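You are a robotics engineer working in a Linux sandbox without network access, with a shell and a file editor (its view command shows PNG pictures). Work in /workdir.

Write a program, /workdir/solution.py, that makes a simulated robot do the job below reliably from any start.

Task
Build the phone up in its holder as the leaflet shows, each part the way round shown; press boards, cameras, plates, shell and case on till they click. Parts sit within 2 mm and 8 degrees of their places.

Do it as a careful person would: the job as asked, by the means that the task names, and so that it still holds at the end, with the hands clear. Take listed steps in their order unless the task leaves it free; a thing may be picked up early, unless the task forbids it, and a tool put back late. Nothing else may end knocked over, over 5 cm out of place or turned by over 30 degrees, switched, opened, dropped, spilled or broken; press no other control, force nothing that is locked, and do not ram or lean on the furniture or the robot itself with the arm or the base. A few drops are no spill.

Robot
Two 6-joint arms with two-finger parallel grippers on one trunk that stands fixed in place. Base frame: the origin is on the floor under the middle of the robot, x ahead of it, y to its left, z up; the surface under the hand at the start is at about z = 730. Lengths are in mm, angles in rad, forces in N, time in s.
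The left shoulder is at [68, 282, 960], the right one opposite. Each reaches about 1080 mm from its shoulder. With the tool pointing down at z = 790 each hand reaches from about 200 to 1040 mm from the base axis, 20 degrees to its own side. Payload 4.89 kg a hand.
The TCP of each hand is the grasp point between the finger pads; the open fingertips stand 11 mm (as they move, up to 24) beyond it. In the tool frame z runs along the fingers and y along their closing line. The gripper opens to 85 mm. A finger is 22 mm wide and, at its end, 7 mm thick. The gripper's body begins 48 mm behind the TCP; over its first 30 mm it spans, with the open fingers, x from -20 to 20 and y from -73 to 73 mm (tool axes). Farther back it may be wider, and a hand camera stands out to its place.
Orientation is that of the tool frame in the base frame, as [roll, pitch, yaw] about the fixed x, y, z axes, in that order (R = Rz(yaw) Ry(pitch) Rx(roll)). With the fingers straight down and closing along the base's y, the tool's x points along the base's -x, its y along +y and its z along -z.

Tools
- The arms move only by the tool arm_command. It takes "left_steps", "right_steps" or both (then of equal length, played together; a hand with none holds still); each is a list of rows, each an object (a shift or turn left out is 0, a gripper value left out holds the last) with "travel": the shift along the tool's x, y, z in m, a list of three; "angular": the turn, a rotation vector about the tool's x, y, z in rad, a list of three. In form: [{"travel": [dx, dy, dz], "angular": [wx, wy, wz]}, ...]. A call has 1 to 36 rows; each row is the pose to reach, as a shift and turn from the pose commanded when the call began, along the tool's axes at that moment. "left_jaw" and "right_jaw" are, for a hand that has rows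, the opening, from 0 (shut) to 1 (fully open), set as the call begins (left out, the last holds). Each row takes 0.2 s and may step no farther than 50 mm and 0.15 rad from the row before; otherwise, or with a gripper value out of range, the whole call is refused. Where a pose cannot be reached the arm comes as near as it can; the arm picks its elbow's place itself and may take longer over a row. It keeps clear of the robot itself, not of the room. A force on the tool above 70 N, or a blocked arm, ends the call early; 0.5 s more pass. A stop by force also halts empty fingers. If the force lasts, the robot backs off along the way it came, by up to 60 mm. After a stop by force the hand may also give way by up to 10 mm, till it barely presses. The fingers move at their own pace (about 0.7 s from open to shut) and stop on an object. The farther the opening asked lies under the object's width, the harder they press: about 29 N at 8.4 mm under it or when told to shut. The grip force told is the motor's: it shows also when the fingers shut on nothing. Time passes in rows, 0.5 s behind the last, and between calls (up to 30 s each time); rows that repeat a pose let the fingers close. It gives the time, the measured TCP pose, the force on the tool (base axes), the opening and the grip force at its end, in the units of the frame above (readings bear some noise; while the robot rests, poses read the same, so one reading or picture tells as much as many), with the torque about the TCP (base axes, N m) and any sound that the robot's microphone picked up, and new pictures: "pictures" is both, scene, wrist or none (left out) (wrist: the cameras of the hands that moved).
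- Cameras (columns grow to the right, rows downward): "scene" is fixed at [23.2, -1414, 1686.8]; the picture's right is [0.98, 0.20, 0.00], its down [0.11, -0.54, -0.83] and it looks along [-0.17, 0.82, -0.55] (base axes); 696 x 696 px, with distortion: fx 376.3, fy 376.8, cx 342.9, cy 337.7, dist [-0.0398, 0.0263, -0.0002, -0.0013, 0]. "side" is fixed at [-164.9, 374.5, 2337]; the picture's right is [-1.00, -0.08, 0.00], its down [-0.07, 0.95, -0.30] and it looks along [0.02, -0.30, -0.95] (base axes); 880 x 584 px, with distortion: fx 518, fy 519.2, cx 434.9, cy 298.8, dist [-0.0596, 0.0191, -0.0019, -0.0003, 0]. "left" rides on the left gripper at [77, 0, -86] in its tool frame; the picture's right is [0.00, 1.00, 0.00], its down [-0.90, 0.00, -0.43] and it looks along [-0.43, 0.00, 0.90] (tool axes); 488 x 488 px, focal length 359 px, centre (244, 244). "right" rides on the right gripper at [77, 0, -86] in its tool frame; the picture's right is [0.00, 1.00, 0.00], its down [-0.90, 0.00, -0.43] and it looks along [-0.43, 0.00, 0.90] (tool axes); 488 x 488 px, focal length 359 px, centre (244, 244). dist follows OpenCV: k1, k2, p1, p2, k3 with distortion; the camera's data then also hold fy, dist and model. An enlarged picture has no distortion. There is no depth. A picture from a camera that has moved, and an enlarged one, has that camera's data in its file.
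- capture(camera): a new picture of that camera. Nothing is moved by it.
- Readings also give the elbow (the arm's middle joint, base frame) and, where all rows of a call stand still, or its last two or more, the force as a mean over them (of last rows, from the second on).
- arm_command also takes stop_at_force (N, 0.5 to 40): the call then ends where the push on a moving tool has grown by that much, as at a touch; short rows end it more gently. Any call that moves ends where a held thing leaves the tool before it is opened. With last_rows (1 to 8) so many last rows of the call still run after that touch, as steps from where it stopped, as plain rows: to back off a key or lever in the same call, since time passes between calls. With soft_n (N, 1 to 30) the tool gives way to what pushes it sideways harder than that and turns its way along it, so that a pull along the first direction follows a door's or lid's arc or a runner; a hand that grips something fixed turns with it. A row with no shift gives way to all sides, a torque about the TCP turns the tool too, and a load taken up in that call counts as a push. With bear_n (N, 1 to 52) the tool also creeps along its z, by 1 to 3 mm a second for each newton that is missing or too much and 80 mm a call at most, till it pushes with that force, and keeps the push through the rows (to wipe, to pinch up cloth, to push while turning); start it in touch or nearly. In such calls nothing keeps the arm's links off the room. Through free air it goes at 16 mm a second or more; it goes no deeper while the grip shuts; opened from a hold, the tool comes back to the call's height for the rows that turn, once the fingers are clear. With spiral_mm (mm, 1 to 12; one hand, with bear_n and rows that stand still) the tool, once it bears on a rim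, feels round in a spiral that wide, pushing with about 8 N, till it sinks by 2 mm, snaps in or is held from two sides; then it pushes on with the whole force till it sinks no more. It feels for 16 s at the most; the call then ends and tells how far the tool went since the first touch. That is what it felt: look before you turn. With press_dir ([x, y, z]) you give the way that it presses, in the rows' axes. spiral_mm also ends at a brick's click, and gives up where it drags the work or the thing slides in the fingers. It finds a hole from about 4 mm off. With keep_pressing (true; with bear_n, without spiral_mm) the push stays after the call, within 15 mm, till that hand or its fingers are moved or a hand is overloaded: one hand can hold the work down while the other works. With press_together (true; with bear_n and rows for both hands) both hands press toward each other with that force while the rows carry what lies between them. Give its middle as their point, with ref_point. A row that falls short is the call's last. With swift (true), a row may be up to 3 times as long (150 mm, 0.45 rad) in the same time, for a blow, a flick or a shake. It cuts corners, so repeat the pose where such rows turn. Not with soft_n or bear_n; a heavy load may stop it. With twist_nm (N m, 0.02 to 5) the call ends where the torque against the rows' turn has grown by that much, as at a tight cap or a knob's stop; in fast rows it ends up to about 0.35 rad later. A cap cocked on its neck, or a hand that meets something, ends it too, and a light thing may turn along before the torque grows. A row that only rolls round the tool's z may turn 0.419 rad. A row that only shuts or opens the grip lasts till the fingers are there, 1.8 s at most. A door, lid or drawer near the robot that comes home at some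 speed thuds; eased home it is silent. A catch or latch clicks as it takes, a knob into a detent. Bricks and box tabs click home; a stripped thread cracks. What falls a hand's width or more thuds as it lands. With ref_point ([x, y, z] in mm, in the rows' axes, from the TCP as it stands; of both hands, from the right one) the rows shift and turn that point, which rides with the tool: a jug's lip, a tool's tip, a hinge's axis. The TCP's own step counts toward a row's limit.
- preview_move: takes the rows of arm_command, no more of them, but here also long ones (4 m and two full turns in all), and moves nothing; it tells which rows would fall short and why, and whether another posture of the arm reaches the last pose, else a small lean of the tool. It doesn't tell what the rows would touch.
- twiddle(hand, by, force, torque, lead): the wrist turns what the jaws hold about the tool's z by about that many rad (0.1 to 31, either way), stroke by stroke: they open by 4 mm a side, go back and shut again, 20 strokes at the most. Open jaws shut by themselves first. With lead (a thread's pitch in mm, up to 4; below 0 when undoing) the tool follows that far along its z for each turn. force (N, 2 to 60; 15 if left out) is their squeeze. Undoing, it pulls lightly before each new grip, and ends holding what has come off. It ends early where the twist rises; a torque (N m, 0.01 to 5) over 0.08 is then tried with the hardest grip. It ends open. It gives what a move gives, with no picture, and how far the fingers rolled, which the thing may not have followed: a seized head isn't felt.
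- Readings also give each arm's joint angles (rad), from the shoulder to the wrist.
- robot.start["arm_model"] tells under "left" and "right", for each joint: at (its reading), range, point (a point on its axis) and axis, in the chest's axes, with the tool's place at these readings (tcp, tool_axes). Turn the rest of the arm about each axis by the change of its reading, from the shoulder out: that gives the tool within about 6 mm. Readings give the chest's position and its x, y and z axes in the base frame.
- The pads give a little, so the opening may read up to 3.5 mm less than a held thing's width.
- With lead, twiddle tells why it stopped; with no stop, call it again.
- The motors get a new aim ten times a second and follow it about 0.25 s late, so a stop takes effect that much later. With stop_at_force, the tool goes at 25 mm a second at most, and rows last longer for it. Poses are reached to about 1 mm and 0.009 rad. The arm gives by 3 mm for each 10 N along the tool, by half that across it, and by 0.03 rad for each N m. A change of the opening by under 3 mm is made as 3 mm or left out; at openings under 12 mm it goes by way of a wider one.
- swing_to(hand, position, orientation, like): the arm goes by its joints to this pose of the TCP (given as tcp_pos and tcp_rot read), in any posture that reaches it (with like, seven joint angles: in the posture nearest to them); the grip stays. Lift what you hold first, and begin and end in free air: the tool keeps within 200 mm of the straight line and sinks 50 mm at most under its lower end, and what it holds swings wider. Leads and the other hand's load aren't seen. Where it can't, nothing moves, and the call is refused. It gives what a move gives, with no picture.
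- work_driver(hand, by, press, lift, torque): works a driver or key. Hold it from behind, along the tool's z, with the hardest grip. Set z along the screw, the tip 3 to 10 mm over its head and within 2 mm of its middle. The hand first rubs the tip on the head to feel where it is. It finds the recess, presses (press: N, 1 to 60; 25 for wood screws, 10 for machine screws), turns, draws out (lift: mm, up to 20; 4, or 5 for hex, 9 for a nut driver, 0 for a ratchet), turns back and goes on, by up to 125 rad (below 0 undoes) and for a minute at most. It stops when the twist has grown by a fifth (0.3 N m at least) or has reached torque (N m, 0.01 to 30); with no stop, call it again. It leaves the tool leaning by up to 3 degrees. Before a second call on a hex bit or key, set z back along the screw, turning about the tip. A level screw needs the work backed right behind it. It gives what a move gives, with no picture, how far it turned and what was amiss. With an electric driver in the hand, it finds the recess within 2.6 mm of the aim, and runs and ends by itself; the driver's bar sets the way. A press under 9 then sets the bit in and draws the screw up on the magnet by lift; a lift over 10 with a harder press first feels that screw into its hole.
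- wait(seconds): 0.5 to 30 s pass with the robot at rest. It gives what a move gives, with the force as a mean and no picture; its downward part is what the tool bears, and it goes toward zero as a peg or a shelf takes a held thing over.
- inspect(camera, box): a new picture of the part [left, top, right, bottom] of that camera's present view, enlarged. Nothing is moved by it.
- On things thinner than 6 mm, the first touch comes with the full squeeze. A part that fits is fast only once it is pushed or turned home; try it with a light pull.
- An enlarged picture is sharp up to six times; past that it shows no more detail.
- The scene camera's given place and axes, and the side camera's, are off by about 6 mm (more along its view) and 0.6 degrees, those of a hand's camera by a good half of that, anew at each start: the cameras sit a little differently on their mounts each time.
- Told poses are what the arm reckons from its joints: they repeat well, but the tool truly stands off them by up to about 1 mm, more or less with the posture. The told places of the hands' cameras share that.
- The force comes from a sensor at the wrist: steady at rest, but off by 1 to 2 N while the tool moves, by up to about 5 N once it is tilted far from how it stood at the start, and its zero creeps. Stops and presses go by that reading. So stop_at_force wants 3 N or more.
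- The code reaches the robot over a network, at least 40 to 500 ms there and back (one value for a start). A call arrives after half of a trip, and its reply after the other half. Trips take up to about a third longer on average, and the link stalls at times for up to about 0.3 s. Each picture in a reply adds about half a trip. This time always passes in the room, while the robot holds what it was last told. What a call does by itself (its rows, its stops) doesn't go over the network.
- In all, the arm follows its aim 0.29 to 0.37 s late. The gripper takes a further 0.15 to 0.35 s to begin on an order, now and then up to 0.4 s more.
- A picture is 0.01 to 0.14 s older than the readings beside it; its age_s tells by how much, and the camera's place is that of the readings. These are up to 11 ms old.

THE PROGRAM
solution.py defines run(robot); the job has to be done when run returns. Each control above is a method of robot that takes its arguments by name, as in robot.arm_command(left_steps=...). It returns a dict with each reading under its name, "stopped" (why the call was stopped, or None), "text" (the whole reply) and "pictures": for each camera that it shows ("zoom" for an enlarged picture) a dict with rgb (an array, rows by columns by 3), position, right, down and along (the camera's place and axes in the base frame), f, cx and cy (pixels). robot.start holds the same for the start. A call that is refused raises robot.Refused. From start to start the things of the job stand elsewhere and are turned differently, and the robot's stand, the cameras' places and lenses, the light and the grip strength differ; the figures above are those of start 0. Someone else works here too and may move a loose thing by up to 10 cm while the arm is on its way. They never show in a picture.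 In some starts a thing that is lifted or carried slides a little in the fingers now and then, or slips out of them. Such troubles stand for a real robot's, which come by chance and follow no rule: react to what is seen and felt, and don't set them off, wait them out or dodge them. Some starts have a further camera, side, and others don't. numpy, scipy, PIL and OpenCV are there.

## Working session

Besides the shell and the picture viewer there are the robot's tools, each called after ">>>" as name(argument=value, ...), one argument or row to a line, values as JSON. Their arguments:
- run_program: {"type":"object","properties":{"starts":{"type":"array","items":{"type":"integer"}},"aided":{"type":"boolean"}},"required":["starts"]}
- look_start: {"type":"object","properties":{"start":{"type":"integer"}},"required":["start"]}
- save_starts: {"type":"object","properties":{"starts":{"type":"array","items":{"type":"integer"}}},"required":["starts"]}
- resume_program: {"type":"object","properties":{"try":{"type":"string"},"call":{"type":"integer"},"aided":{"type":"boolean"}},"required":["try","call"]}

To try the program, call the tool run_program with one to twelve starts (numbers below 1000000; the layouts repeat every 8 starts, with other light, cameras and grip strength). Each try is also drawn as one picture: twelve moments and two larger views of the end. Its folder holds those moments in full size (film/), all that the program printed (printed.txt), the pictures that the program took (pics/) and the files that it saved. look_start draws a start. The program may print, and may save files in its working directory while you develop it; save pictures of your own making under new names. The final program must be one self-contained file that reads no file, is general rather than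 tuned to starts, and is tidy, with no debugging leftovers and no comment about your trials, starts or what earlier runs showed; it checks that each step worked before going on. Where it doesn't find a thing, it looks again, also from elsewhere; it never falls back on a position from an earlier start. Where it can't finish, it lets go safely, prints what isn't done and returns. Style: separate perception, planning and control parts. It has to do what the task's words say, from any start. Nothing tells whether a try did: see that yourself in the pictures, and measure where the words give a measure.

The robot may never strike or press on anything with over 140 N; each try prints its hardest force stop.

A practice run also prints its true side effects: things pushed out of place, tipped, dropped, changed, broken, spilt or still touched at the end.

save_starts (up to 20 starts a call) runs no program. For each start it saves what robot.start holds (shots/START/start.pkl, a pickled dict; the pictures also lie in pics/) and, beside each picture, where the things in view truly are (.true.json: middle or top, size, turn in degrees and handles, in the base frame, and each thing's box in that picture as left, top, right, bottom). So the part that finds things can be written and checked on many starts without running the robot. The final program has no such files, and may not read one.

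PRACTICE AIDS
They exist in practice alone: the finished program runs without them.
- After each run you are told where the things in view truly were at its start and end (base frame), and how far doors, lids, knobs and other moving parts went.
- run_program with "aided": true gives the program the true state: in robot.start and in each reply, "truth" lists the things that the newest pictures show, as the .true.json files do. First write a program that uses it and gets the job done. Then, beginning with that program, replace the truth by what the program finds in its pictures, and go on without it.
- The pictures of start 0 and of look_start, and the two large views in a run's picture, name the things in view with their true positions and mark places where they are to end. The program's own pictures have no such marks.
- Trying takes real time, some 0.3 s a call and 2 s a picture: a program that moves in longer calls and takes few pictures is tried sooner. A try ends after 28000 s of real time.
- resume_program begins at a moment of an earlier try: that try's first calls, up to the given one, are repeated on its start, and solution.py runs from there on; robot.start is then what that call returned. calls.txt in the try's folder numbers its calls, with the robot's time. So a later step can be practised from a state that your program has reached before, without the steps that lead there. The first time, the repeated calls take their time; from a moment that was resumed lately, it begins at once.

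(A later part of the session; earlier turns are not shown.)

View /workdir/pics/a.png

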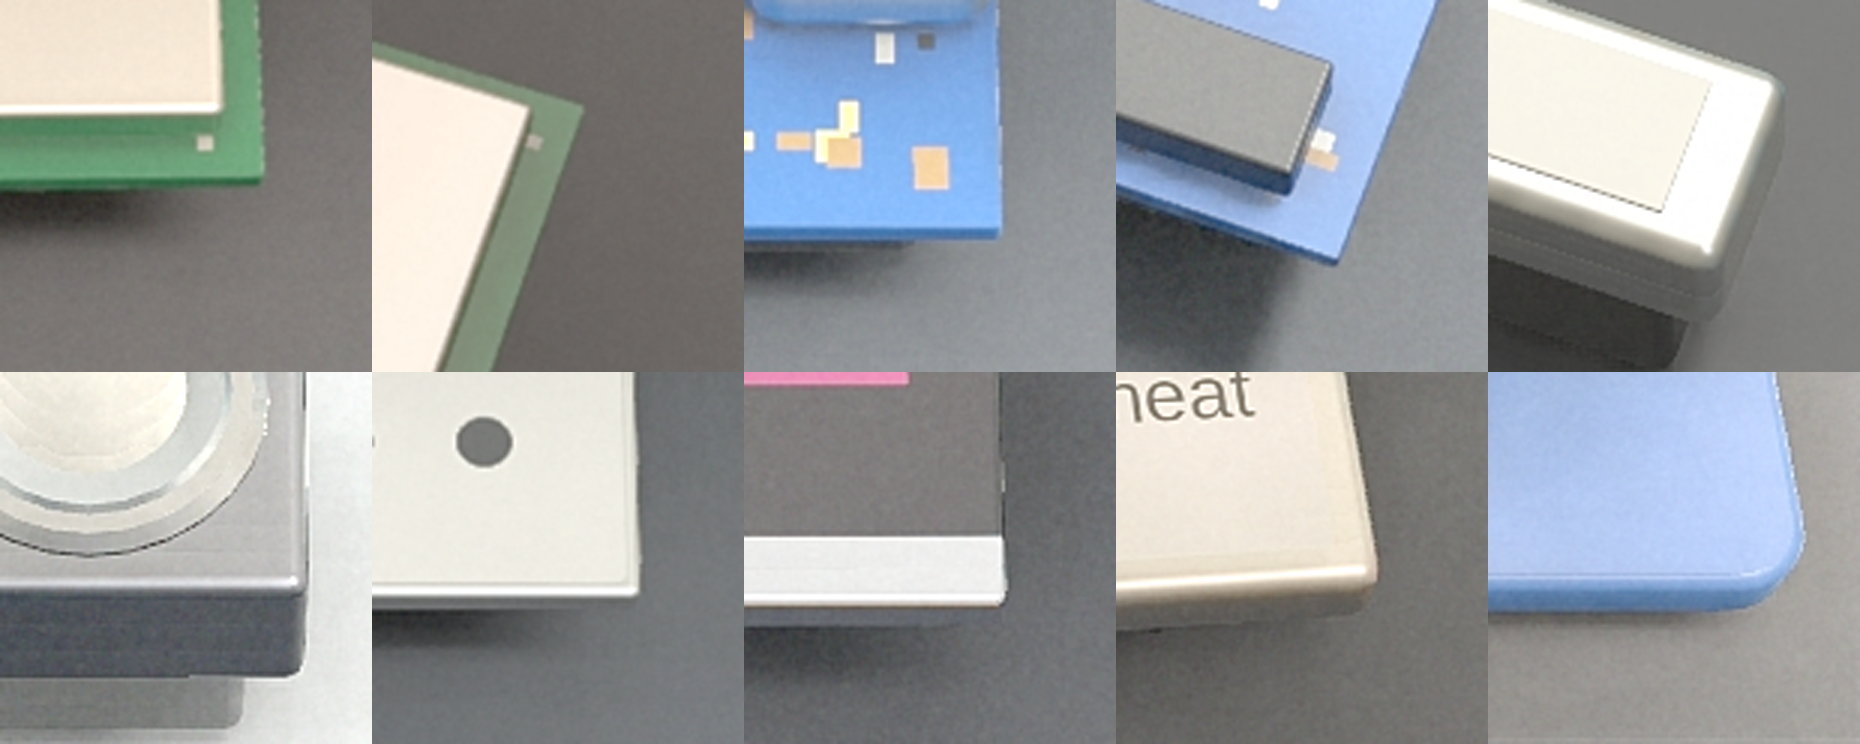

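```bash
cd /workdir; ls; ls dev dev/src runs; wc -l dev/src/* dev/*.py
```

```text
dev
pics
runs
shots
solution.py
start0
dev:
b0.py
b1.py
b2.py
ba.pkl
base.py
cal.pkl
e1.py
e2.py
e3.py
e4.py
fits.pkl
lib.py
mont.py
pm.py
src
t_cal.py
t_dims.py
t_fit.py
vis.py

dev/src:
00_geometry.py
10_models.py
20_perception.py

runs:
002_start0
003_start0
004_start3
005_start10
005_start11
005_start12
005_start13
005_start14
005_start15
005_start8
005_start9
   87 dev/src/00_geometry.py
   81 dev/src/10_models.py
  400 dev/src/20_perception.py
   17 dev/b0.py
   54 dev/b1.py
   32 dev/b2.py
   64 dev/base.py
   16 dev/e1.py
   28 dev/e2.py
   27 dev/e3.py
   23 dev/e4.py
   21 dev/lib.py
   18 dev/mont.py
   15 dev/pm.py
   10 dev/t_cal.py
   69 dev/t_dims.py
   15 dev/t_fit.py
   56 dev/vis.py
 1033 total
```

```bash
cd /workdir; cat dev/src/00_geometry.py dev/src/10_models.py dev/src/20_perception.py
```

```text
"""Builds the phone up in its holder, in the order of the leaflet.

Parts of this file: geometry, models (what the things look like and where they belong),
perception (finding things in the hand cameras' pictures), planning (grasps that clear the
surroundings), control (arm moves) and the job. Lengths are in mm, angles in rad, forces in N.
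"""
from collections import namedtuple
from dataclasses import dataclass

import cv2
import numpy as np
from scipy.ndimage import gaussian_filter1d
from scipy.optimize import least_squares
from scipy.spatial.transform import Rotation

# ======================================================================================
# Geometry
# ======================================================================================

rad = np.radians
inv = np.linalg.inv
norm = np.linalg.norm
EX, EY, EZ = np.eye(3)


def pose(position=(0, 0, 0), rotation=None):
    T = np.eye(4)
    T[:3, 3] = position
    if rotation is not None:
        T[:3, :3] = rotation
    return T


def shift(x=0.0, y=0.0, z=0.0):
    return pose((x, y, z))


def turn(axis, angle):
    return pose(rotation=cv2.Rodrigues(np.asarray(axis, float) * angle)[0])


def twist(x):
    """The pose of a six-vector: shift, then rotation vector."""
    return pose(x[:3], cv2.Rodrigues(np.array(x[3:6], float))[0])


def untwist(T):
    return np.r_[T[:3, 3], Rotation.from_matrix(T[:3, :3]).as_rotvec()]


def apply(T, points):
    return np.asarray(points, float) @ T[:3, :3].T + T[:3, 3]


def unit(v):
    return v / np.maximum(norm(v, axis=-1, keepdims=True), 1e-12)


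def placed(T, position):
    """T's orientation at another position."""
    return pose(position, T[:3, :3])


def heading(T):
    return np.arctan2(T[1, 0], T[0, 0])


def tilt(T):
    return np.arccos(np.clip(T[2, 2], -1, 1))


def angle_between(A, B):
    return np.arccos(np.clip((np.trace(A[:3, :3].T @ B[:3, :3]) - 1) / 2, -1, 1))


def levelled(T):
    """T turned the least way so that the axis nearest to the vertical is vertical."""
    k = np.argmax(np.abs(T[2, :3]))
    up = T[:3, k] * np.sign(T[2, k])
    return placed(turn(unit(np.cross(up, EZ)), np.arccos(min(1.0, up[2]))) @ T, T[:3, 3])


def box_corners(low, high):
    return np.array([[x, y, z] for x in (low[0], high[0]) for y in (low[1], high[1])
                     for z in (low[2], high[2])], float)


# ======================================================================================
# Models
# ======================================================================================
# A thing's frame has its origin under its middle. For a phone part the right way round it is
# parallel to the chassis's frame: y towards the camera end, x away from the SIM slot, z up.

Prism = namedtuple('Prism', 'x y sx sy z0 z1 colour corner fillet traced', defaults=(0.0, 0.0, True))
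Prism.__doc__ = 'An upright prism on a rounded rectangle; with z0 == z1, a mark on a face.'

BLACK, DARK, GREY, SILVER, WHITE = (38, 38, 38), (62, 62, 64), (125, 125, 125), (170, 168, 160), (200, 196, 186)
GREEN, BLUE, NAVY, RED = (38, 92, 55), (32, 68, 130), (80, 105, 165), (175, 50, 42)
ORANGE, COPPER, GOLD, YELLOW, PINK = (215, 125, 35), (180, 115, 50), (200, 155, 45), (215, 160, 35), (215, 85, 150)


def mark(x, y, sx, sy, z, colour, corner=0.0):
    return Prism(x, y, sx, sy, z, z, colour, corner)


def disc(x, y, diameter, z0, z1, colour, traced=True):
    return Prism(x, y, diameter, diameter, z0, z1, colour, diameter / 2, 0.0, traced)


LOOKS = {
    'main board': [
        Prism(0, 0, 34, 26, 0, 1.0, GREEN),
        Prism(9.9, 4.4, 10, 11, 1.0, 2.0, BLACK, fillet=0.2),
        Prism(10.2, -7.5, 10.5, 7, 1.0, 2.8, ORANGE, fillet=0.3),
        Prism(-6.75, 0, 17.2, 22.7, 1.0, 3.0, SILVER, fillet=0.3)],
    'large camera': [
        Prism(0, 0, 14, 14, 0, 5.6, BLACK, fillet=0.4),
        disc(0, 0, 11.2, 5.6, 6.4, DARK)],
    'small camera': [
        Prism(0, 0, 10, 10, 0, 5.6, GOLD, fillet=0.4),
        disc(0, 0, 7.6, 5.6, 6.4, BLACK)],
    'earpiece': [
        Prism(0, 0, 15, 7, 0, 5, RED, fillet=0.8),
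        mark(0, 0, 11.3, 4, 5, DARK)],
    'vibration motor': [
        Prism(0, 0, 13.6, 7, 0, 5.8, SILVER, fillet=0.8),
        mark(0, 0, 9.2, 5, 5.8, WHITE)],
    'charging board': [
        Prism(0, 0, 22, 19, 0, 1.0, BLUE),
        Prism(0, 6.3, 18, 4, 1.0, 3.5, BLACK, fillet=0.2),
        Prism(0, -5.6, 8.8, 7.5, 1.0, 4.0, SILVER, fillet=1.0)],
    'loudspeaker': [
        Prism(0, 0, 24.8, 18.8, 0, 6, BLACK, fillet=0.8),
        mark(0, 0, 18, 12, 6, SILVER),
        mark(0, 0, 15, 9, 6, DARK, 2)],
    'battery': [
        Prism(0, 0, 50.5, 62.5, 0, 6, SILVER, fillet=1.0),
        mark(0, 25, 46, 8, 6, ORANGE)],
    'board shield': [Prism(0, 0, 34, 26, 0, 1.0, SILVER, fillet=0.3)] + [
        disc(5.5 * i, 5.0 * j, 2, 1.0, 1.0, BLACK) for i in (-2, -1, 0, 1, 2) for j in (-1.5, -0.5, 0.5, 1.5)],
    'antenna plate': [Prism(0, 0, 49, 18.8, 0, 1.0, WHITE, fillet=0.3)] + [
        mark(s * x, s * y, sx, sy, 1.0, COPPER) for s in (1, -1)
        for x, y, sx, sy in ((21.1, 0, 1.4, 12), (16.55, -6, 9.1, 1.4), (12, -1.5, 1.4, 9), (8, 3, 8, 1.4))],
    'rear shell': [
        Prism(0, 0, 57, 128, 0, 6, NAVY, 8, 0.8),
        mark(18.2, 47.8, 15, 30, 6, BLACK, 6)],
    'SIM carrier': [
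        Prism(1.1, 0, 20.8, 14.6, 0, 1.8, DARK, fillet=0.2),
        Prism(-10.4, 0, 2.2, 14.6, 0, 1.8, SILVER, fillet=0.2),
        mark(2, 0, 12, 8.8, 1.8, PINK)],
    'bumper case': [
        Prism(0, 0, 61, 132, 0, 11, YELLOW, 10, 0.8),
        mark(18.6, 47.8, 16, 31, 11, BLACK)],
    'chassis': [
        Prism(0, 0, 57.2, 128.4, 2.0, 2.0, GREY, 8, traced=False),
        mark(18.66, 54.29, 2.4, 7.0, 1.9, GOLD),
        mark(18.66, 40.35, 2.2, 6.0, 1.9, GOLD),
        mark(18.66, 29.61, 6.0, 2.0, 1.9, GOLD),
        mark(0.0, 57.61, 8.0, 2.0, 1.9, GOLD),
        mark(-14.04, 20.07, 10.0, 4.0, 1.9, GOLD),
        mark(12.04, -50.88, 7.0, 3.0, 1.9, GOLD),
        mark(-13.04, -50.88, 12.0, 3.0, 1.9, GOLD),
        mark(0.0, -11.04, 40.0, 50.0, 2.0, BLACK, 2),
        Prism(-7.1, 38.94, 34.8, 26.8, 4.5, 4.5, DARK, traced=False),
        mark(4.0, 38.94, 3.15, 14.15, 4.5, GOLD)],
}


# ======================================================================================
# Perception
# ======================================================================================

def rounded_rectangle(sx, sy, radius):
    if radius <= 0:
        return np.array([[sx, sy], [-sx, sy], [-sx, -sy], [sx, -sy]]) / 2
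    arcs = [np.array([a * (sx / 2 - radius), b * (sy / 2 - radius)])
            + radius * np.array([np.cos(t), np.sin(t)])
            for k, (a, b) in enumerate(((1, 1), (-1, 1), (-1, -1), (1, -1)))
            for t in (k + np.linspace(0, 1, 6)) * np.pi / 2]
    return np.array(arcs)


def prism_hull(p):
    rings = []
    for a in (0.0, np.pi / 4, np.pi / 2) if p.fillet else (0.0,):
        inset, rise = p.fillet * (1 - np.cos(a)), p.fillet * (1 - np.sin(a))
        ring = rounded_rectangle(p.sx - 2 * inset, p.sy - 2 * inset, max(p.corner, p.fillet) - inset) + (p.x, p.y)
        rings += [np.c_[ring, np.full(len(ring), z)] for z in (p.z0 + rise, p.z1 - rise)]
    return np.vstack(rings)


def prism_edges(p, spacing):
    """Points on a prism's edges: place, direction, both faces' normals, outward direction, radius."""
    corner = max(p.corner - p.fillet, 0.0)
    hx, hy = p.sx / 2 - p.fillet - corner, p.sy / 2 - p.fillet - corner
    z0, z1 = p.z0 + p.fillet, p.z1 - p.fillet
    centre, rim, rows = np.array([p.x, p.y, 0.0]), [], []

    def spread(length, least):
        count = max(least, round(length / spacing))
        return (np.arange(count) + 0.5) / count

    for k in range(4):
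        n = turn(EZ, k * np.pi / 2)[:3, 0]
        t = np.cross(EZ, n)
        depth, half = (hx, hy) if k % 2 == 0 else (hy, hx)
        pivot = centre + depth * n + half * t
        if half > 0.9:
            rim += [(centre + (depth + corner) * n + (2 * u - 1) * (half - 0.3) * t, n) for u in spread(2 * half, 2)]
        if corner > 0:
            for a in spread(corner * np.pi / 2, 1) * np.pi / 2:
                m = np.cos(a) * n + np.sin(a) * t
                rim.append((pivot + corner * m, m))
        elif z1 - z0 > 2.5:
            rows += [(pivot + (z0 + u * (z1 - z0)) * EZ, EZ, n, t, n + t) for u in spread(z1 - z0, 2)]
    for point, n in rim:
        t = np.cross(EZ, n)
        if p.z0 == p.z1:
            rows.append((point + p.z1 * EZ, t, EZ, -EZ, n))
        else:
            rows += [(point + z1 * EZ, t, EZ, n, n + EZ), (point + z0 * EZ, t, -EZ, n, n - EZ)]
    return np.array(rows).reshape(-1, 5, 3)


class Shape:
    """A thing's looks: which edges and colours a camera sees of it."""

    def __init__(self, prisms):
        self.prisms = prisms
        self.hulls = [prism_hull(p) for p in prisms]
        points = np.vstack(self.hulls)
        self.low, self.high = points.min(0), points.max(0)
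        self.size, self.middle = self.high - self.low, (self.low + self.high) / 2
        self.radius = norm(self.size) / 2
        self.corners = box_corners(self.low, self.high)
        spacing = np.clip(self.radius / 14, 0.9, 2.5)
        found = [(k, prism_edges(p, spacing)) for k, p in enumerate(prisms) if p.traced]
        self.edges = np.concatenate([rows for _, rows in found])
        self.owner = np.concatenate([np.full(len(rows), k + 1) for k, rows in found])
        self.fillet = np.array([0.0] + [p.fillet for p in prisms])[self.owner]
        self.tints = tint(np.array([(0, 0, 0)] + [p.colour for p in prisms], np.float32))

    def paint(self, view, T):
        """A label image of the thing in that view: each pixel's prism, counted from 1."""
        eye = apply(inv(T), view.eye)
        labels = np.zeros(view.rgb.shape[:2], np.uint8)
        order = range(len(self.prisms))
        if eye[2] < self.prisms[0].z1:
            order = [k for k in reversed(order) if self.prisms[k].z1 > self.prisms[k].z0]
        for k in order:
            hull = cv2.convexHull(np.round(view.project(apply(T, self.hulls[k])) * 16).astype(np.int32))
            cv2.fillConvexPoly(labels, hull, k + 1, shift=4)
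        return labels

    def outline(self, view, T, labels=None):
        """The visible edge points and their outward directions (own frame), and their indices."""
        place, along, first, second, out = self.edges.transpose(1, 0, 2)
        sight = unit(place - apply(inv(T), view.eye))
        across = unit(np.cross(along, sight))
        across *= np.sign((across * out).sum(1))[:, None]
        points = place + self.fillet[:, None] * across
        keep = (((first * sight).sum(1) < 0) != ((second * sight).sum(1) < 0)) & (np.abs((along * sight).sum(1)) < 0.9)
        labels = self.paint(view, T) if labels is None else labels
        pixels = view.project(apply(T, points))
        step = 2 * unit(view.project(apply(T, points + 0.1 * across)) - pixels)
        behind = pick_pixels(labels, pixels + step)
        keep &= pick_pixels(labels, pixels - step) == self.owner
        keep &= (behind != self.owner) & np.any(self.tints[behind] != self.tints[self.owner], axis=1)
        keep &= pick_pixels(view.clear, pixels) > 0
        return points[keep], along[keep], np.flatnonzero(keep)


def pick_pixels(image, pixels):
    """The image's values at these pixels; 0 outside."""
    u, v = np.round(pixels).astype(int).T
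    inside = (u >= 0) & (v >= 0) & (u < image.shape[1]) & (v < image.shape[0])
    return image[v * inside, u * inside] * inside


OPPONENT = np.array([[1, 1, 1], [4, -4, 0], [2.4, 2.4, -4.8]], np.float32)
DARK_FLOOR = 45
VIEW_SLACK = 0.3


def tint(rgb):
    """Colour as log brightness and two hues that hardly depend on the light."""
    channels = rgb @ OPPONENT.T
    total = channels[..., :1] + DARK_FLOOR
    return np.concatenate([np.log(total), channels[..., 1:] / total], -1)


class View:
    """A hand camera's picture with the camera's place."""

    def __init__(self, picture, mount):
        self.rgb = np.asarray(picture['rgb'])
        u, _, v = np.linalg.svd(np.array([picture['right'], picture['down'], picture['along']], float).T)
        self.told = pose(picture['position'], u @ v)
        self.f = float(picture['f'])
        self.centre = np.array([picture['cx'], picture['cy']], float) - 0.5
        self.tint = tint(self.rgb.astype(np.float32))
        self.channels = self.rgb.astype(np.float32) @ OPPONENT.T
        self.clear = np.zeros(self.rgb.shape[:2], np.uint8)
        self.clear[4:-4, 4:-4] = 1
        self.fields = {}
        self.remount(mount)

    def remount(self, mount):
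        self.pose = self.told @ mount
        self.eye, self.inverse = self.pose[:3, 3], inv(self.pose)

    def project(self, points):
        q = apply(self.inverse, points)
        return q[..., :2] / np.maximum(q[..., 2:], 1.0) * self.f + self.centre

    def ray(self, pixel):
        return unit(self.pose[:3, :3] @ np.r_[(pixel - self.centre) / self.f, 1.0])

    def ground(self, pixel, z):
        ray = self.ray(np.asarray(pixel, float))
        return self.eye + ray * (z - self.eye[2]) / ray[2]

    def scale(self, point):
        """Pixels per mm at that point."""
        return self.f / max(apply(self.inverse, point)[2], 1.0)

    def hide(self, points):
        """Leaves out what lies behind the convex body with these corners."""
        cv2.fillConvexPoly(self.clear, cv2.convexHull(np.round(self.project(points)).astype(np.int32)), 0)

    def field(self, step):
        """Edge direction (as a doubled angle) and tint on a grid of that many pixels."""
        if step not in self.fields:
            smooth = cv2.GaussianBlur(self.tint, (0, 0), max(0.8, 0.4 * step))
            gx, gy = (cv2.Sobel(smooth, cv2.CV_32F, *d, scale=max(2, step) / 8) for d in ((1, 0), (0, 1)))
            double = np.dstack([(gx * gx - gy * gy).sum(2), (2 * gx * gy).sum(2)])
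            double /= (gx * gx + gy * gy).sum(2)[..., None] + 0.07 ** 2
            double = cv2.GaussianBlur(double, (0, 0), 0.5 * step)
            self.fields[step] = np.ascontiguousarray(np.dstack([double, smooth])[::step, ::step].transpose(2, 0, 1))
        return self.fields[step]


def tint_agreement(seen, expected):
    """1 where the tints (first axis) are alike, falling to 0."""
    gap = ((seen[0] - expected[0]) / 0.9) ** 2 + ((seen[1] - expected[1]) ** 2 + (seen[2] - expected[2]) ** 2) / 0.55 ** 2
    return np.exp(-gap)


def face_samples(shape, view, labels, count=48):
    """Pixels inside the thing's faces, with the tint to expect and a weight that favours small faces."""
    x, y, w, h = cv2.boundingRect(labels)
    patch = cv2.copyMakeBorder(labels[y:y + h, x:x + w], 1, 1, 1, 1, cv2.BORDER_CONSTANT) if w else labels[:1, :1] * 0
    square = np.ones((3, 3), np.uint8)
    v, u = np.nonzero((patch > 0) & (cv2.erode(patch, square) == cv2.dilate(patch, square)))
    pixels, tints = np.c_[u + x - 1, v + y - 1], shape.tints[patch[v, u]]
    visible = pick_pixels(view.clear, pixels) > 0
    pixels, tints = pixels[visible], tints[visible]
    if len(pixels) < 4:
        return np.zeros((0, 2)), np.zeros((0, 3))
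    _, group, sizes = np.unique(tints[:, 0], return_inverse=True, return_counts=True)
    order = np.argsort(group, kind='stable')
    weight = np.cumsum(sizes[group[order]] ** -0.5)
    chosen = order[np.searchsorted(weight, (np.arange(count) + 0.5) / count * weight[-1])]
    return pixels[chosen], tints[chosen]


def match_map(shape, view, T, reach, step):
    """How well the thing, posed so, matches the picture at each shift of up to reach grid steps."""
    labels = shape.paint(view, T)
    points, along, _ = shape.outline(view, T, labels)
    inner, tints = face_samples(shape, view, labels)
    if len(points) < 8 or not len(inner):
        return np.zeros((2 * reach + 1,) * 2)
    few = slice(None, None, len(points) // 90 + 1)
    pixels = view.project(apply(T, points[few]))
    tx, ty = unit(view.project(apply(T, points[few] + 0.1 * along[few])) - pixels).T
    key = (step, reach)
    if key not in view.fields:
        padded = np.pad(view.field(step), ((0, 0), (reach, reach + 1), (reach, reach + 1)))
        view.fields[key] = np.lib.stride_tricks.sliding_window_view(padded, (2 * reach + 1,) * 2, axis=(1, 2))
    windows = view.fields[key]
    u, v = np.round(pixels / step).astype(int).T
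    edges = np.tensordot(np.array([ty * ty - tx * tx, -2 * tx * ty], np.float32), windows[:2, v, u], 2) / len(u)
    u, v = np.round(inner / step).astype(int).T
    return edges + tint_agreement(windows[2:, v, u], tints.T[..., None, None]).mean(0)


def best_shift(shape, view, T, reach_mm, cell_mm):
    """The best match near T: its score and the pixel where the thing's middle then lies."""
    middle = apply(T, shape.middle)
    scale = view.scale(middle)
    step = max(1, round(cell_mm * scale))
    reach = int(np.ceil(reach_mm * scale / step))
    scores = match_map(shape, view, T, reach, step)
    v, u = np.unravel_index(scores.argmax(), scores.shape)
    return scores[v, u], view.project(middle) + (np.array([u, v]) - reach) * step


def edge_profiles(view, pixels, normals, reach):
    """Edge strength across each model edge, at steps of half a pixel."""
    offsets = np.arange(-reach - 3, reach + 3.01, 0.5)
    along = np.c_[normals[:, 1], -normals[:, 0]]
    profile = 0
    for side in (-2.0, -0.7, 0.7, 2.0):
        at = ((pixels + side * along)[:, None] + offsets[:, None] * normals[:, None]).astype(np.float32)
        profile = profile + cv2.remap(view.channels, at[..., 0], at[..., 1], cv2.INTER_LINEAR,
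                                      borderMode=cv2.BORDER_REPLICATE) / 4
    slope = norm(2 * gaussian_filter1d(profile, 2.0, axis=1, order=1) * (1, 0.7, 0.7), axis=2)
    slope /= profile[..., 0].mean(1, keepdims=True) + DARK_FLOOR
    return offsets[5:-5], slope[:, 5:-5]


def trace(shape, view, T, reach):
    """Matches the model's edge points to the picture's edges within reach pixels.

    Gives the points (own frame), the pixels found, the edges' normals and a weight from 0 to 1.
    """
    points, along, _ = shape.outline(view, T)
    if not len(points):
        return points, np.zeros((0, 2)), np.zeros((0, 2)), np.zeros(0)
    pixels = view.project(apply(T, points))
    tangent = unit(view.project(apply(T, points + 0.1 * along)) - pixels)
    normals = np.c_[-tangent[:, 1], tangent[:, 0]]
    offsets, slope = edge_profiles(view, pixels, normals, np.ceil(reach))
    left, mid, right = slope[:, :-2], slope[:, 1:-1], slope[:, 2:]
    strength = mid ** 2 / (mid ** 2 + 0.03 ** 2) * ((mid >= left) & (mid > right))
    best = (strength * mid ** 0.4 * np.exp(-(offsets[1:-1] / reach) ** 2)).argmax(1)
    at = np.arange(len(best)), best
    bend = np.minimum(left[at] - 2 * mid[at] + right[at], -1e-9)
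    offset = offsets[1:-1][best] + np.clip(0.25 * (left[at] - right[at]) / bend, -0.5, 0.5)
    return points, pixels + offset[:, None] * normals, normals, strength[at]


class Sighting(namedtuple('Sighting', 'pose edges colour poses')):
    """A fitted pose, the share of edges and of colour that the pictures bear out, and each view's own pose."""

    def score(self):
        return self.edges + 0.5 * self.colour


def refine(shape, views, T, reaches=(8, 5, 3, 2), prior=None):
    """Moves T till the model's edges lie on the pictures' edges.

    Each view may be off by a little, as the arm's readings are. The prior is a pose and a
    6 x 6 weight matrix for deviations from it, in the thing's frame.
    """
    count = len(views)
    slack = np.zeros((count, 3))
    for reach in reaches:
        traced = [trace(shape, view, shift(*d) @ T, reach) for view, d in zip(views, slack)]
        for _ in range(3):
            H = np.diag([0.5] * 3 + [0.5 * shape.radius ** 2] * 3 + [VIEW_SLACK ** -2] * 3 * count)
            g = np.r_[np.zeros(6), -slack.ravel() / VIEW_SLACK ** 2]
            for k, (view, (points, found, normals, weight)) in enumerate(zip(views, traced)):
                own = shift(*slack[k]) @ T
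                q = apply(view.inverse @ own, points)
                miss = ((found - view.project(apply(own, points))) * normals).sum(1)
                pull = np.c_[normals, -(normals * q[:, :2]).sum(1) / q[:, 2]] * view.f / q[:, 2:] @ view.inverse[:3, :3]
                J = np.zeros((len(points), len(g)))
                J[:, :3], J[:, 6 + 3 * k:9 + 3 * k] = pull @ T[:3, :3], pull * (count > 1)
                J[:, 3:6] = np.cross(points, J[:, :3])
                w = 0.3 * weight / (1 + (miss / (0.35 * reach)) ** 2)
                H, g = H + (J.T * w) @ J, g + J.T @ (w * miss)
            if prior is not None:
                H[:6, :6] += prior[1]
                g[:6] += prior[1] @ untwist(inv(T) @ prior[0])
            step = np.linalg.solve(H, g)
            T, slack = T @ twist(step), slack + step[6:].reshape(-1, 3)
    poses = [shift(*d) @ T for d in slack]
    return Sighting(T, *support(shape, views, poses), poses)


def support(shape, views, poses):
    """From 0 to 1: the share of the model's edges that the pictures show, and how alike the colours are."""
    edges, tints = [], []
    for view, T in zip(views, poses):
        points, found, _, weight = trace(shape, view, T, 2)
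        edges.append(weight * np.exp(-(norm(found - view.project(apply(T, points)), axis=1) / 1.5) ** 2))
        pixels, expected = face_samples(shape, view, shape.paint(view, T), 120)
        u, v = pixels.astype(int).T
        tints.append(tint_agreement(view.tint[v, u].T, expected.T))
    edges, tints = np.concatenate(edges), np.concatenate(tints)
    return edges.sum() / max(len(edges), 12), tints.sum() / max(len(tints), 1)


def meeting_point(views, pixels):
    """The point nearest to the rays through these pixels, and by how much they miss it."""
    across = [np.eye(3) - np.outer(r, r) for r in (v.ray(p) for v, p in zip(views, pixels))]
    point = np.linalg.solve(sum(across), sum(A @ v.eye for A, v in zip(across, views)))
    return point, max(norm(A @ (point - v.eye)) for A, v in zip(across, views))


def centred(shape, T, point):
    """T shifted so that the thing's middle lies at that point."""
    return placed(T, point - T[:3, :3] @ shape.middle)


def best_matches(shape, view, guesses, reach_mm, cell_mm):
    """Each guess shifted across the view to where it matches best: scores and poses, the best first."""
    matches = []
    for T in guesses:
        score, pixel = best_shift(shape, view, T, reach_mm, cell_mm)
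        distance = norm(apply(T, shape.middle) - view.eye)
        matches.append((score, centred(shape, T, view.eye + distance * view.ray(pixel))))
    return sorted(matches, key=lambda match: -match[0])


def leanings(shape, T, turns, tilts):
    """T turned about the vertical and leant to eight sides, about the thing's middle."""
    leans = [np.eye(4)] + [turn((np.cos(a), np.sin(a), 0), t) for t in tilts for a in np.arange(8) * np.pi / 4]
    middle = apply(T, shape.middle)
    return [centred(shape, turn(EZ, heading_of(T) + a) @ lean @ turn(EZ, -heading_of(T)) @ T, middle)
            for a in turns for lean in leans]


def heading_of(T):
    """The heading of the first of the thing's axes that lies about level."""
    k = 0 if abs(T[2, 0]) < 0.8 else 1
    return np.arctan2(T[1, k], T[0, k])


def stereo_fit(shape, views, guesses, reach_mm=9, keep=5):
    """The pose that fits two or more close views best, starting from these guesses."""
    cell = np.clip(shape.radius / 35, 0.35, 1.0)
    matches = []
    for T in guesses:
        scores, pixels = zip(*(best_shift(shape, view, T, reach_mm, cell) for view in views))
        point, miss = meeting_point(views, pixels)
        matches.append((np.mean(scores) - 0.1 * max(miss - cell, 0), centred(shape, T, point)))
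    matches.sort(key=lambda match: -match[0])
    return max((refine(shape, views, T, (10, 7, 5, 3, 2)) for _, T in matches[:keep]), key=Sighting.score)


SHAPES = {name: Shape(prisms) for name, prisms in LOOKS.items()}


def calibrate(views, chassis):
    """How the camera sits on its mount, and the chassis's pose, from views of the empty chassis."""
    shape, fits = SHAPES['chassis'], []
    middle = apply(chassis, shape.middle)
    for view in views:
        guesses = [shift(*(deeper * unit(middle - view.eye))) @ chassis for deeper in range(-24, 25, 4)]
        fits.append(refine(shape, [view], best_matches(shape, view, guesses, 14, 0.6)[0][1], (4, 3, 2)))
    mount = np.zeros(6)
    for _ in range(2):
        traced = [trace(shape, view, fit.pose, 2) for view, fit in zip(views, fits)]

        def misses(x):
            rows = [mount_weight * x[:6], [300 * x[9], 300 * x[10]]]
            for k, (view, (points, found, normals, weight)) in enumerate(zip(views, traced)):
                wobble = x[12 + 6 * k:18 + 6 * k]
                view.remount(twist(x[:6]) @ twist(wobble))
                miss = ((view.project(apply(chassis @ twist(x[6:12]), points)) - found) * normals).sum(1)
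                rows += [miss * weight, wobble_weight * wobble]
            return np.concatenate(rows)

        mount_weight, wobble_weight = np.array([0.15, 0.15, 0.05, 80, 80, 80]), np.repeat([3, 1200], 3)
        size = np.tile(np.repeat([1, 0.01], 3), 2 + len(views))
        x = least_squares(misses, np.r_[mount, np.zeros(6 + 6 * len(views))], x_scale=size, loss='soft_l1').x
        misses(x)
        mount, chassis = x[:6], levelled(chassis @ twist(x[6:12]))
        fits = [refine(shape, [view], chassis, (3, 2)) for view in views]
    quality = min(fit.edges for fit in fits)
    for view in views:
        view.remount(twist(mount))
    return twist(mount), chassis, quality
```

```bash
cd /workdir; cat dev/base.py dev/lib.py dev/e4.py dev/t_cal.py dev/t_fit.py
```

```text
import numpy as np, pickle, time
from scipy.spatial.transform import Rotation as Rot
from PIL import Image

DOWN = np.diag([-1.0, 1.0, -1.0])
CAM_AT = np.array([77.0, 0, -86.0])
def rz(a): return Rot.from_euler('z', a).as_matrix()
def ry(a): return Rot.from_euler('y', a).as_matrix()
def rx(a): return Rot.from_euler('x', a).as_matrix()
rad = np.radians

class Arm:
    def __init__(s, robot, side):
        s.robot, s.side = robot, side
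        s.take(robot.start); s.sync()
    def take(s, r):
        s.r = r
        s.p = np.array(r[s.side + '_tcp_pos'], float)
        s.R = Rot.from_euler('xyz', r[s.side + '_tcp_rot']).as_matrix()
        s.f = np.array(r[s.side + '_contact_force'], float)
        s.opening = r[s.side + '_opening']
    def sync(s):
        s.cp, s.cR = s.p.copy(), s.R.copy()
    def rows(s, poses):
        return [dict(travel=list(map(float, s.cR.T @ (p - s.cp) / 1000)), angular=list(map(float, Rot.from_matrix(s.cR.T @ R).as_rotvec()))) for p, R in poses]
    def line(s, p0, R0, p, R, step=45, turn=0.13):
        w = Rot.from_matrix(R0.T @ R).as_rotvec()
        n = int(max(1, np.ceil(np.linalg.norm(p - p0) / step), np.ceil(np.linalg.norm(w) / turn)))
        return [(p0 + (p - p0) * k / n, R0 @ Rot.from_rotvec(w * k / n).as_matrix()) for k in range(1, n + 1)]
    def play(s, poses, jaw=None, **kw):
        while poses:
            part, poses = poses[:36], poses[36:]
            a = {s.side + '_steps': s.rows(part)}
            if jaw is not None: a[s.side + '_jaw'] = float(np.clip(jaw / 85, 0, 1))
            r = s.robot.arm_command(**a, **kw)
            s.take(r)
            if r['stopped']:
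                print('stopped:', r['stopped']); s.sync(); return r
            s.cp, s.cR = part[-1][0].copy(), part[-1][1].copy()
        return r
    def go(s, p=None, R=None, step=45, hold=0, **kw):
        p = s.cp if p is None else np.array(p, float); R = s.cR if R is None else R
        return s.play(s.line(s.cp, s.cR, p, R, step) + [(p, R)] * hold, **kw)
    def cam_to(s, c, R, **kw):
        return s.go(np.array(c, float) - R @ CAM_AT, R, **kw)
    def snap(s, name, box=None):
        r = s.robot.capture(camera=s.side) if box is None else s.robot.inspect(camera=s.side, box=box)
        pic = r['pictures'][s.side if box is None else 'zoom']
        pickle.dump(dict(pic=pic, p=s.p, R=s.R, truth=r.get('truth')), open(name + '.pkl', 'wb'))
        return pic
def project(pic, P):
    d = np.asarray(P, float) - pic['position']
    z = d @ pic['along']
    return np.array([pic['cx'] + pic['f'] * (d @ pic['right']) / z, pic['cy'] + pic['f'] * (d @ pic['down']) / z])
AL = np.array([-0.43, 0, 0.903]); AL /= np.linalg.norm(AL)
def nomcam(A):
    return dict(position=A.p + A.R @ CAM_AT, right=A.R[:, 1], along=A.R @ AL, down=A.R @ np.cross(AL, [0, 1, 0]), f=358.7, cx=244, cy=244)
def zoom_at(A, P, name, half=41):
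    u, v = project(nomcam(A), P)
    u = np.clip(u, half, 488 - half); v = np.clip(v, half, 488 - half)
    return A.snap(name, [int(u - half), int(v - half), int(u - half) + 2 * half, int(v - half) + 2 * half])
def view(A, P, yaw, pitch, dist, roll=0, **kw):
    R = rz(rad(yaw)) @ rx(rad(roll)) @ ry(rad(pitch)) @ DOWN
    return A.cam_to(np.array(P, float) - dist * (R @ AL), R, hold=2, **kw)
import glob, os, pickle, time, sys
_d=os.path.dirname(os.path.abspath(__file__))
for _f in sorted(glob.glob(_d+'/src/[0-9]*.py')): exec(compile(open(_f).read(),_f,'exec'))
np.set_printoptions(precision=2,suppress=True,linewidth=170)
def ld(s,n,m=np.eye(4),run='005'): return View(pickle.load(open(f'{_d}/../runs/{run}_start{s}/{n}.pkl','rb'))['pic'],m)
def overlay(view,items,gain=True,rot=True):
    a=view.rgb.astype(float)
    if gain: a=np.clip(a/np.percentile(a,99.7),0,1)**0.75*255
    a=np.ascontiguousarray(a.astype(np.uint8)); a[view.clear==0]//=2
    for sh,T in items:
        for p in view.project(apply(T,sh.outline(view,T)[0])): cv2.circle(a,tuple(np.round(p*16).astype(int)),14,(0,255,0),-1,cv2.LINE_AA,4)
    return a[::-1,::-1].copy() if rot else a
def sheet(ims,cols,out,size=None):
    if size: ims=[cv2.resize(i,(size,size),interpolation=cv2.INTER_AREA) for i in ims]
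    ims=ims+[ims[0]*0]*(-len(ims)%cols)
    cv2.imwrite(f'{_d}/../pics/{out}.png',np.vstack([np.hstack(ims[i:i+cols]) for i in range(0,len(ims),cols)])[...,::-1])
TN={'battery':'lithium battery','SIM carrier':'sim carrier'}
RIGHT=('battery','SIM carrier','rear shell','bumper case')
NAMES=[n for n in LOOKS if n not in ('chassis',) and 'tray' not in n]
def tviews(s,n,cal,ks=(0,1,2)): return [ld(s,TN.get(n,n).replace(' ','_')+str(k),cal[s,'r' if n in RIGHT else 'l'][0]) for k in ks]
def truth(s,n): return pickle.load(open(f'{_d}/../runs/005_start{s}/truth.pkl','rb'))[TN.get(n,n)]
def run(robot):
    L, Rr = Arm(robot, 'left'), Arm(robot, 'right')
    truth = {t['name']: t for t in robot.start['truth']}
    C = [580, 0, 753]
    for A, tray, names in [(L, [532,197,738], ['vibration motor','large camera','loudspeaker','antenna plate','main board','small camera','charging board','board shield','earpiece']),
                           (Rr, [532,-200,740], ['rear shell','bumper case','lithium battery','sim carrier'])]:
        s = A.side[0]
        view(A, [580, 0, 753], 0, 25, 330); A.snap(s + 'wide')
        if s == 'l':
            print('settle', A.p, A.cp)
            for i in range(3): A.take(robot.wait(seconds=0.5)); print('settle', A.p)
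        sg = -1 if s == 'l' else 1
        for k, (yaw, pitch, dist) in enumerate([(0,25,200),(0,-10,200),(sg*90,0,200),(-sg*60,0,200)]):
            view(A, C, yaw, pitch, dist); zoom_at(A, C, s + 'cal%d' % k, int(72 * 358.7 / dist))
        view(A, tray, 0, 25, 400); zoom_at(A, tray, s + 'tray', 125)
        truth.update({t['name']: t for t in pickle.load(open(s + 'tray.pkl', 'rb'))['truth']})
        for k, (yaw, pitch) in enumerate([(0, 25), (0, -5), (sg*70, 0)]):
            for n in (names if k % 2 == 0 else names[::-1]):
                if n not in truth: print('no truth', n); continue
                t = truth[n]; h = max(41, int((np.hypot(*t['size'][:2]) / 2 + 6) * 358.7 / 200))
                view(A, t['centre'], yaw, pitch, 200); zoom_at(A, t['centre'], n.replace(' ', '_') + str(k), h)
        A.go([500, -sg * 280, 950], DOWN)
    pickle.dump(truth, open('truth.pkl', 'wb'))
from lib import *
out={}
for s in range(8,16):
    for h in 'lr':
        t=time.time()
        V=[ld(s,f'{h}cal{k}') for k in range(4)]
        m,C,q=calibrate(V,shift(580,0,750))
        x=untwist(m); print(s,h,x[:3],np.degrees(x[3:]),C[:3,3],'%.2f q %.2f'%(np.degrees(heading(C)),q),'%.1fs'%(time.time()-t))
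        out[s,h]=(m,C)
pickle.dump(out,open('cal.pkl','wb'))
from lib import *
cal=pickle.load(open('cal.pkl','rb')); out={}; ims=[]
for n in NAMES:
    sh=SHAPES[n]; t0=time.time(); line=[]
    for s in range(8,16):
        t=truth(s,n); V=tviews(s,n,cal)
        T=turn(EZ,rad(t['yaw']+90))
        if t['tilt']>170: T=T@turn(EX,np.pi)
        T=centred(sh,T,np.array(t['centre']))
        f=stereo_fit(sh,V,leanings(sh,T,[0],rad([15,28])))
        out[s,n]=f.pose
        line.append('%.2f/%.2f t%.0f/%d'%(f.edges,f.colour,np.degrees(tilt(f.pose)),t['tilt']))
        if s==9: ims.append(overlay(V[2],[(sh,f.pose)]))
    print(n[:9].ljust(9),' | '.join(line),'%.1fs'%((time.time()-t0)/8))
pickle.dump(out,open('fits.pkl','wb')); sheet(ims,5,'a',380)
```

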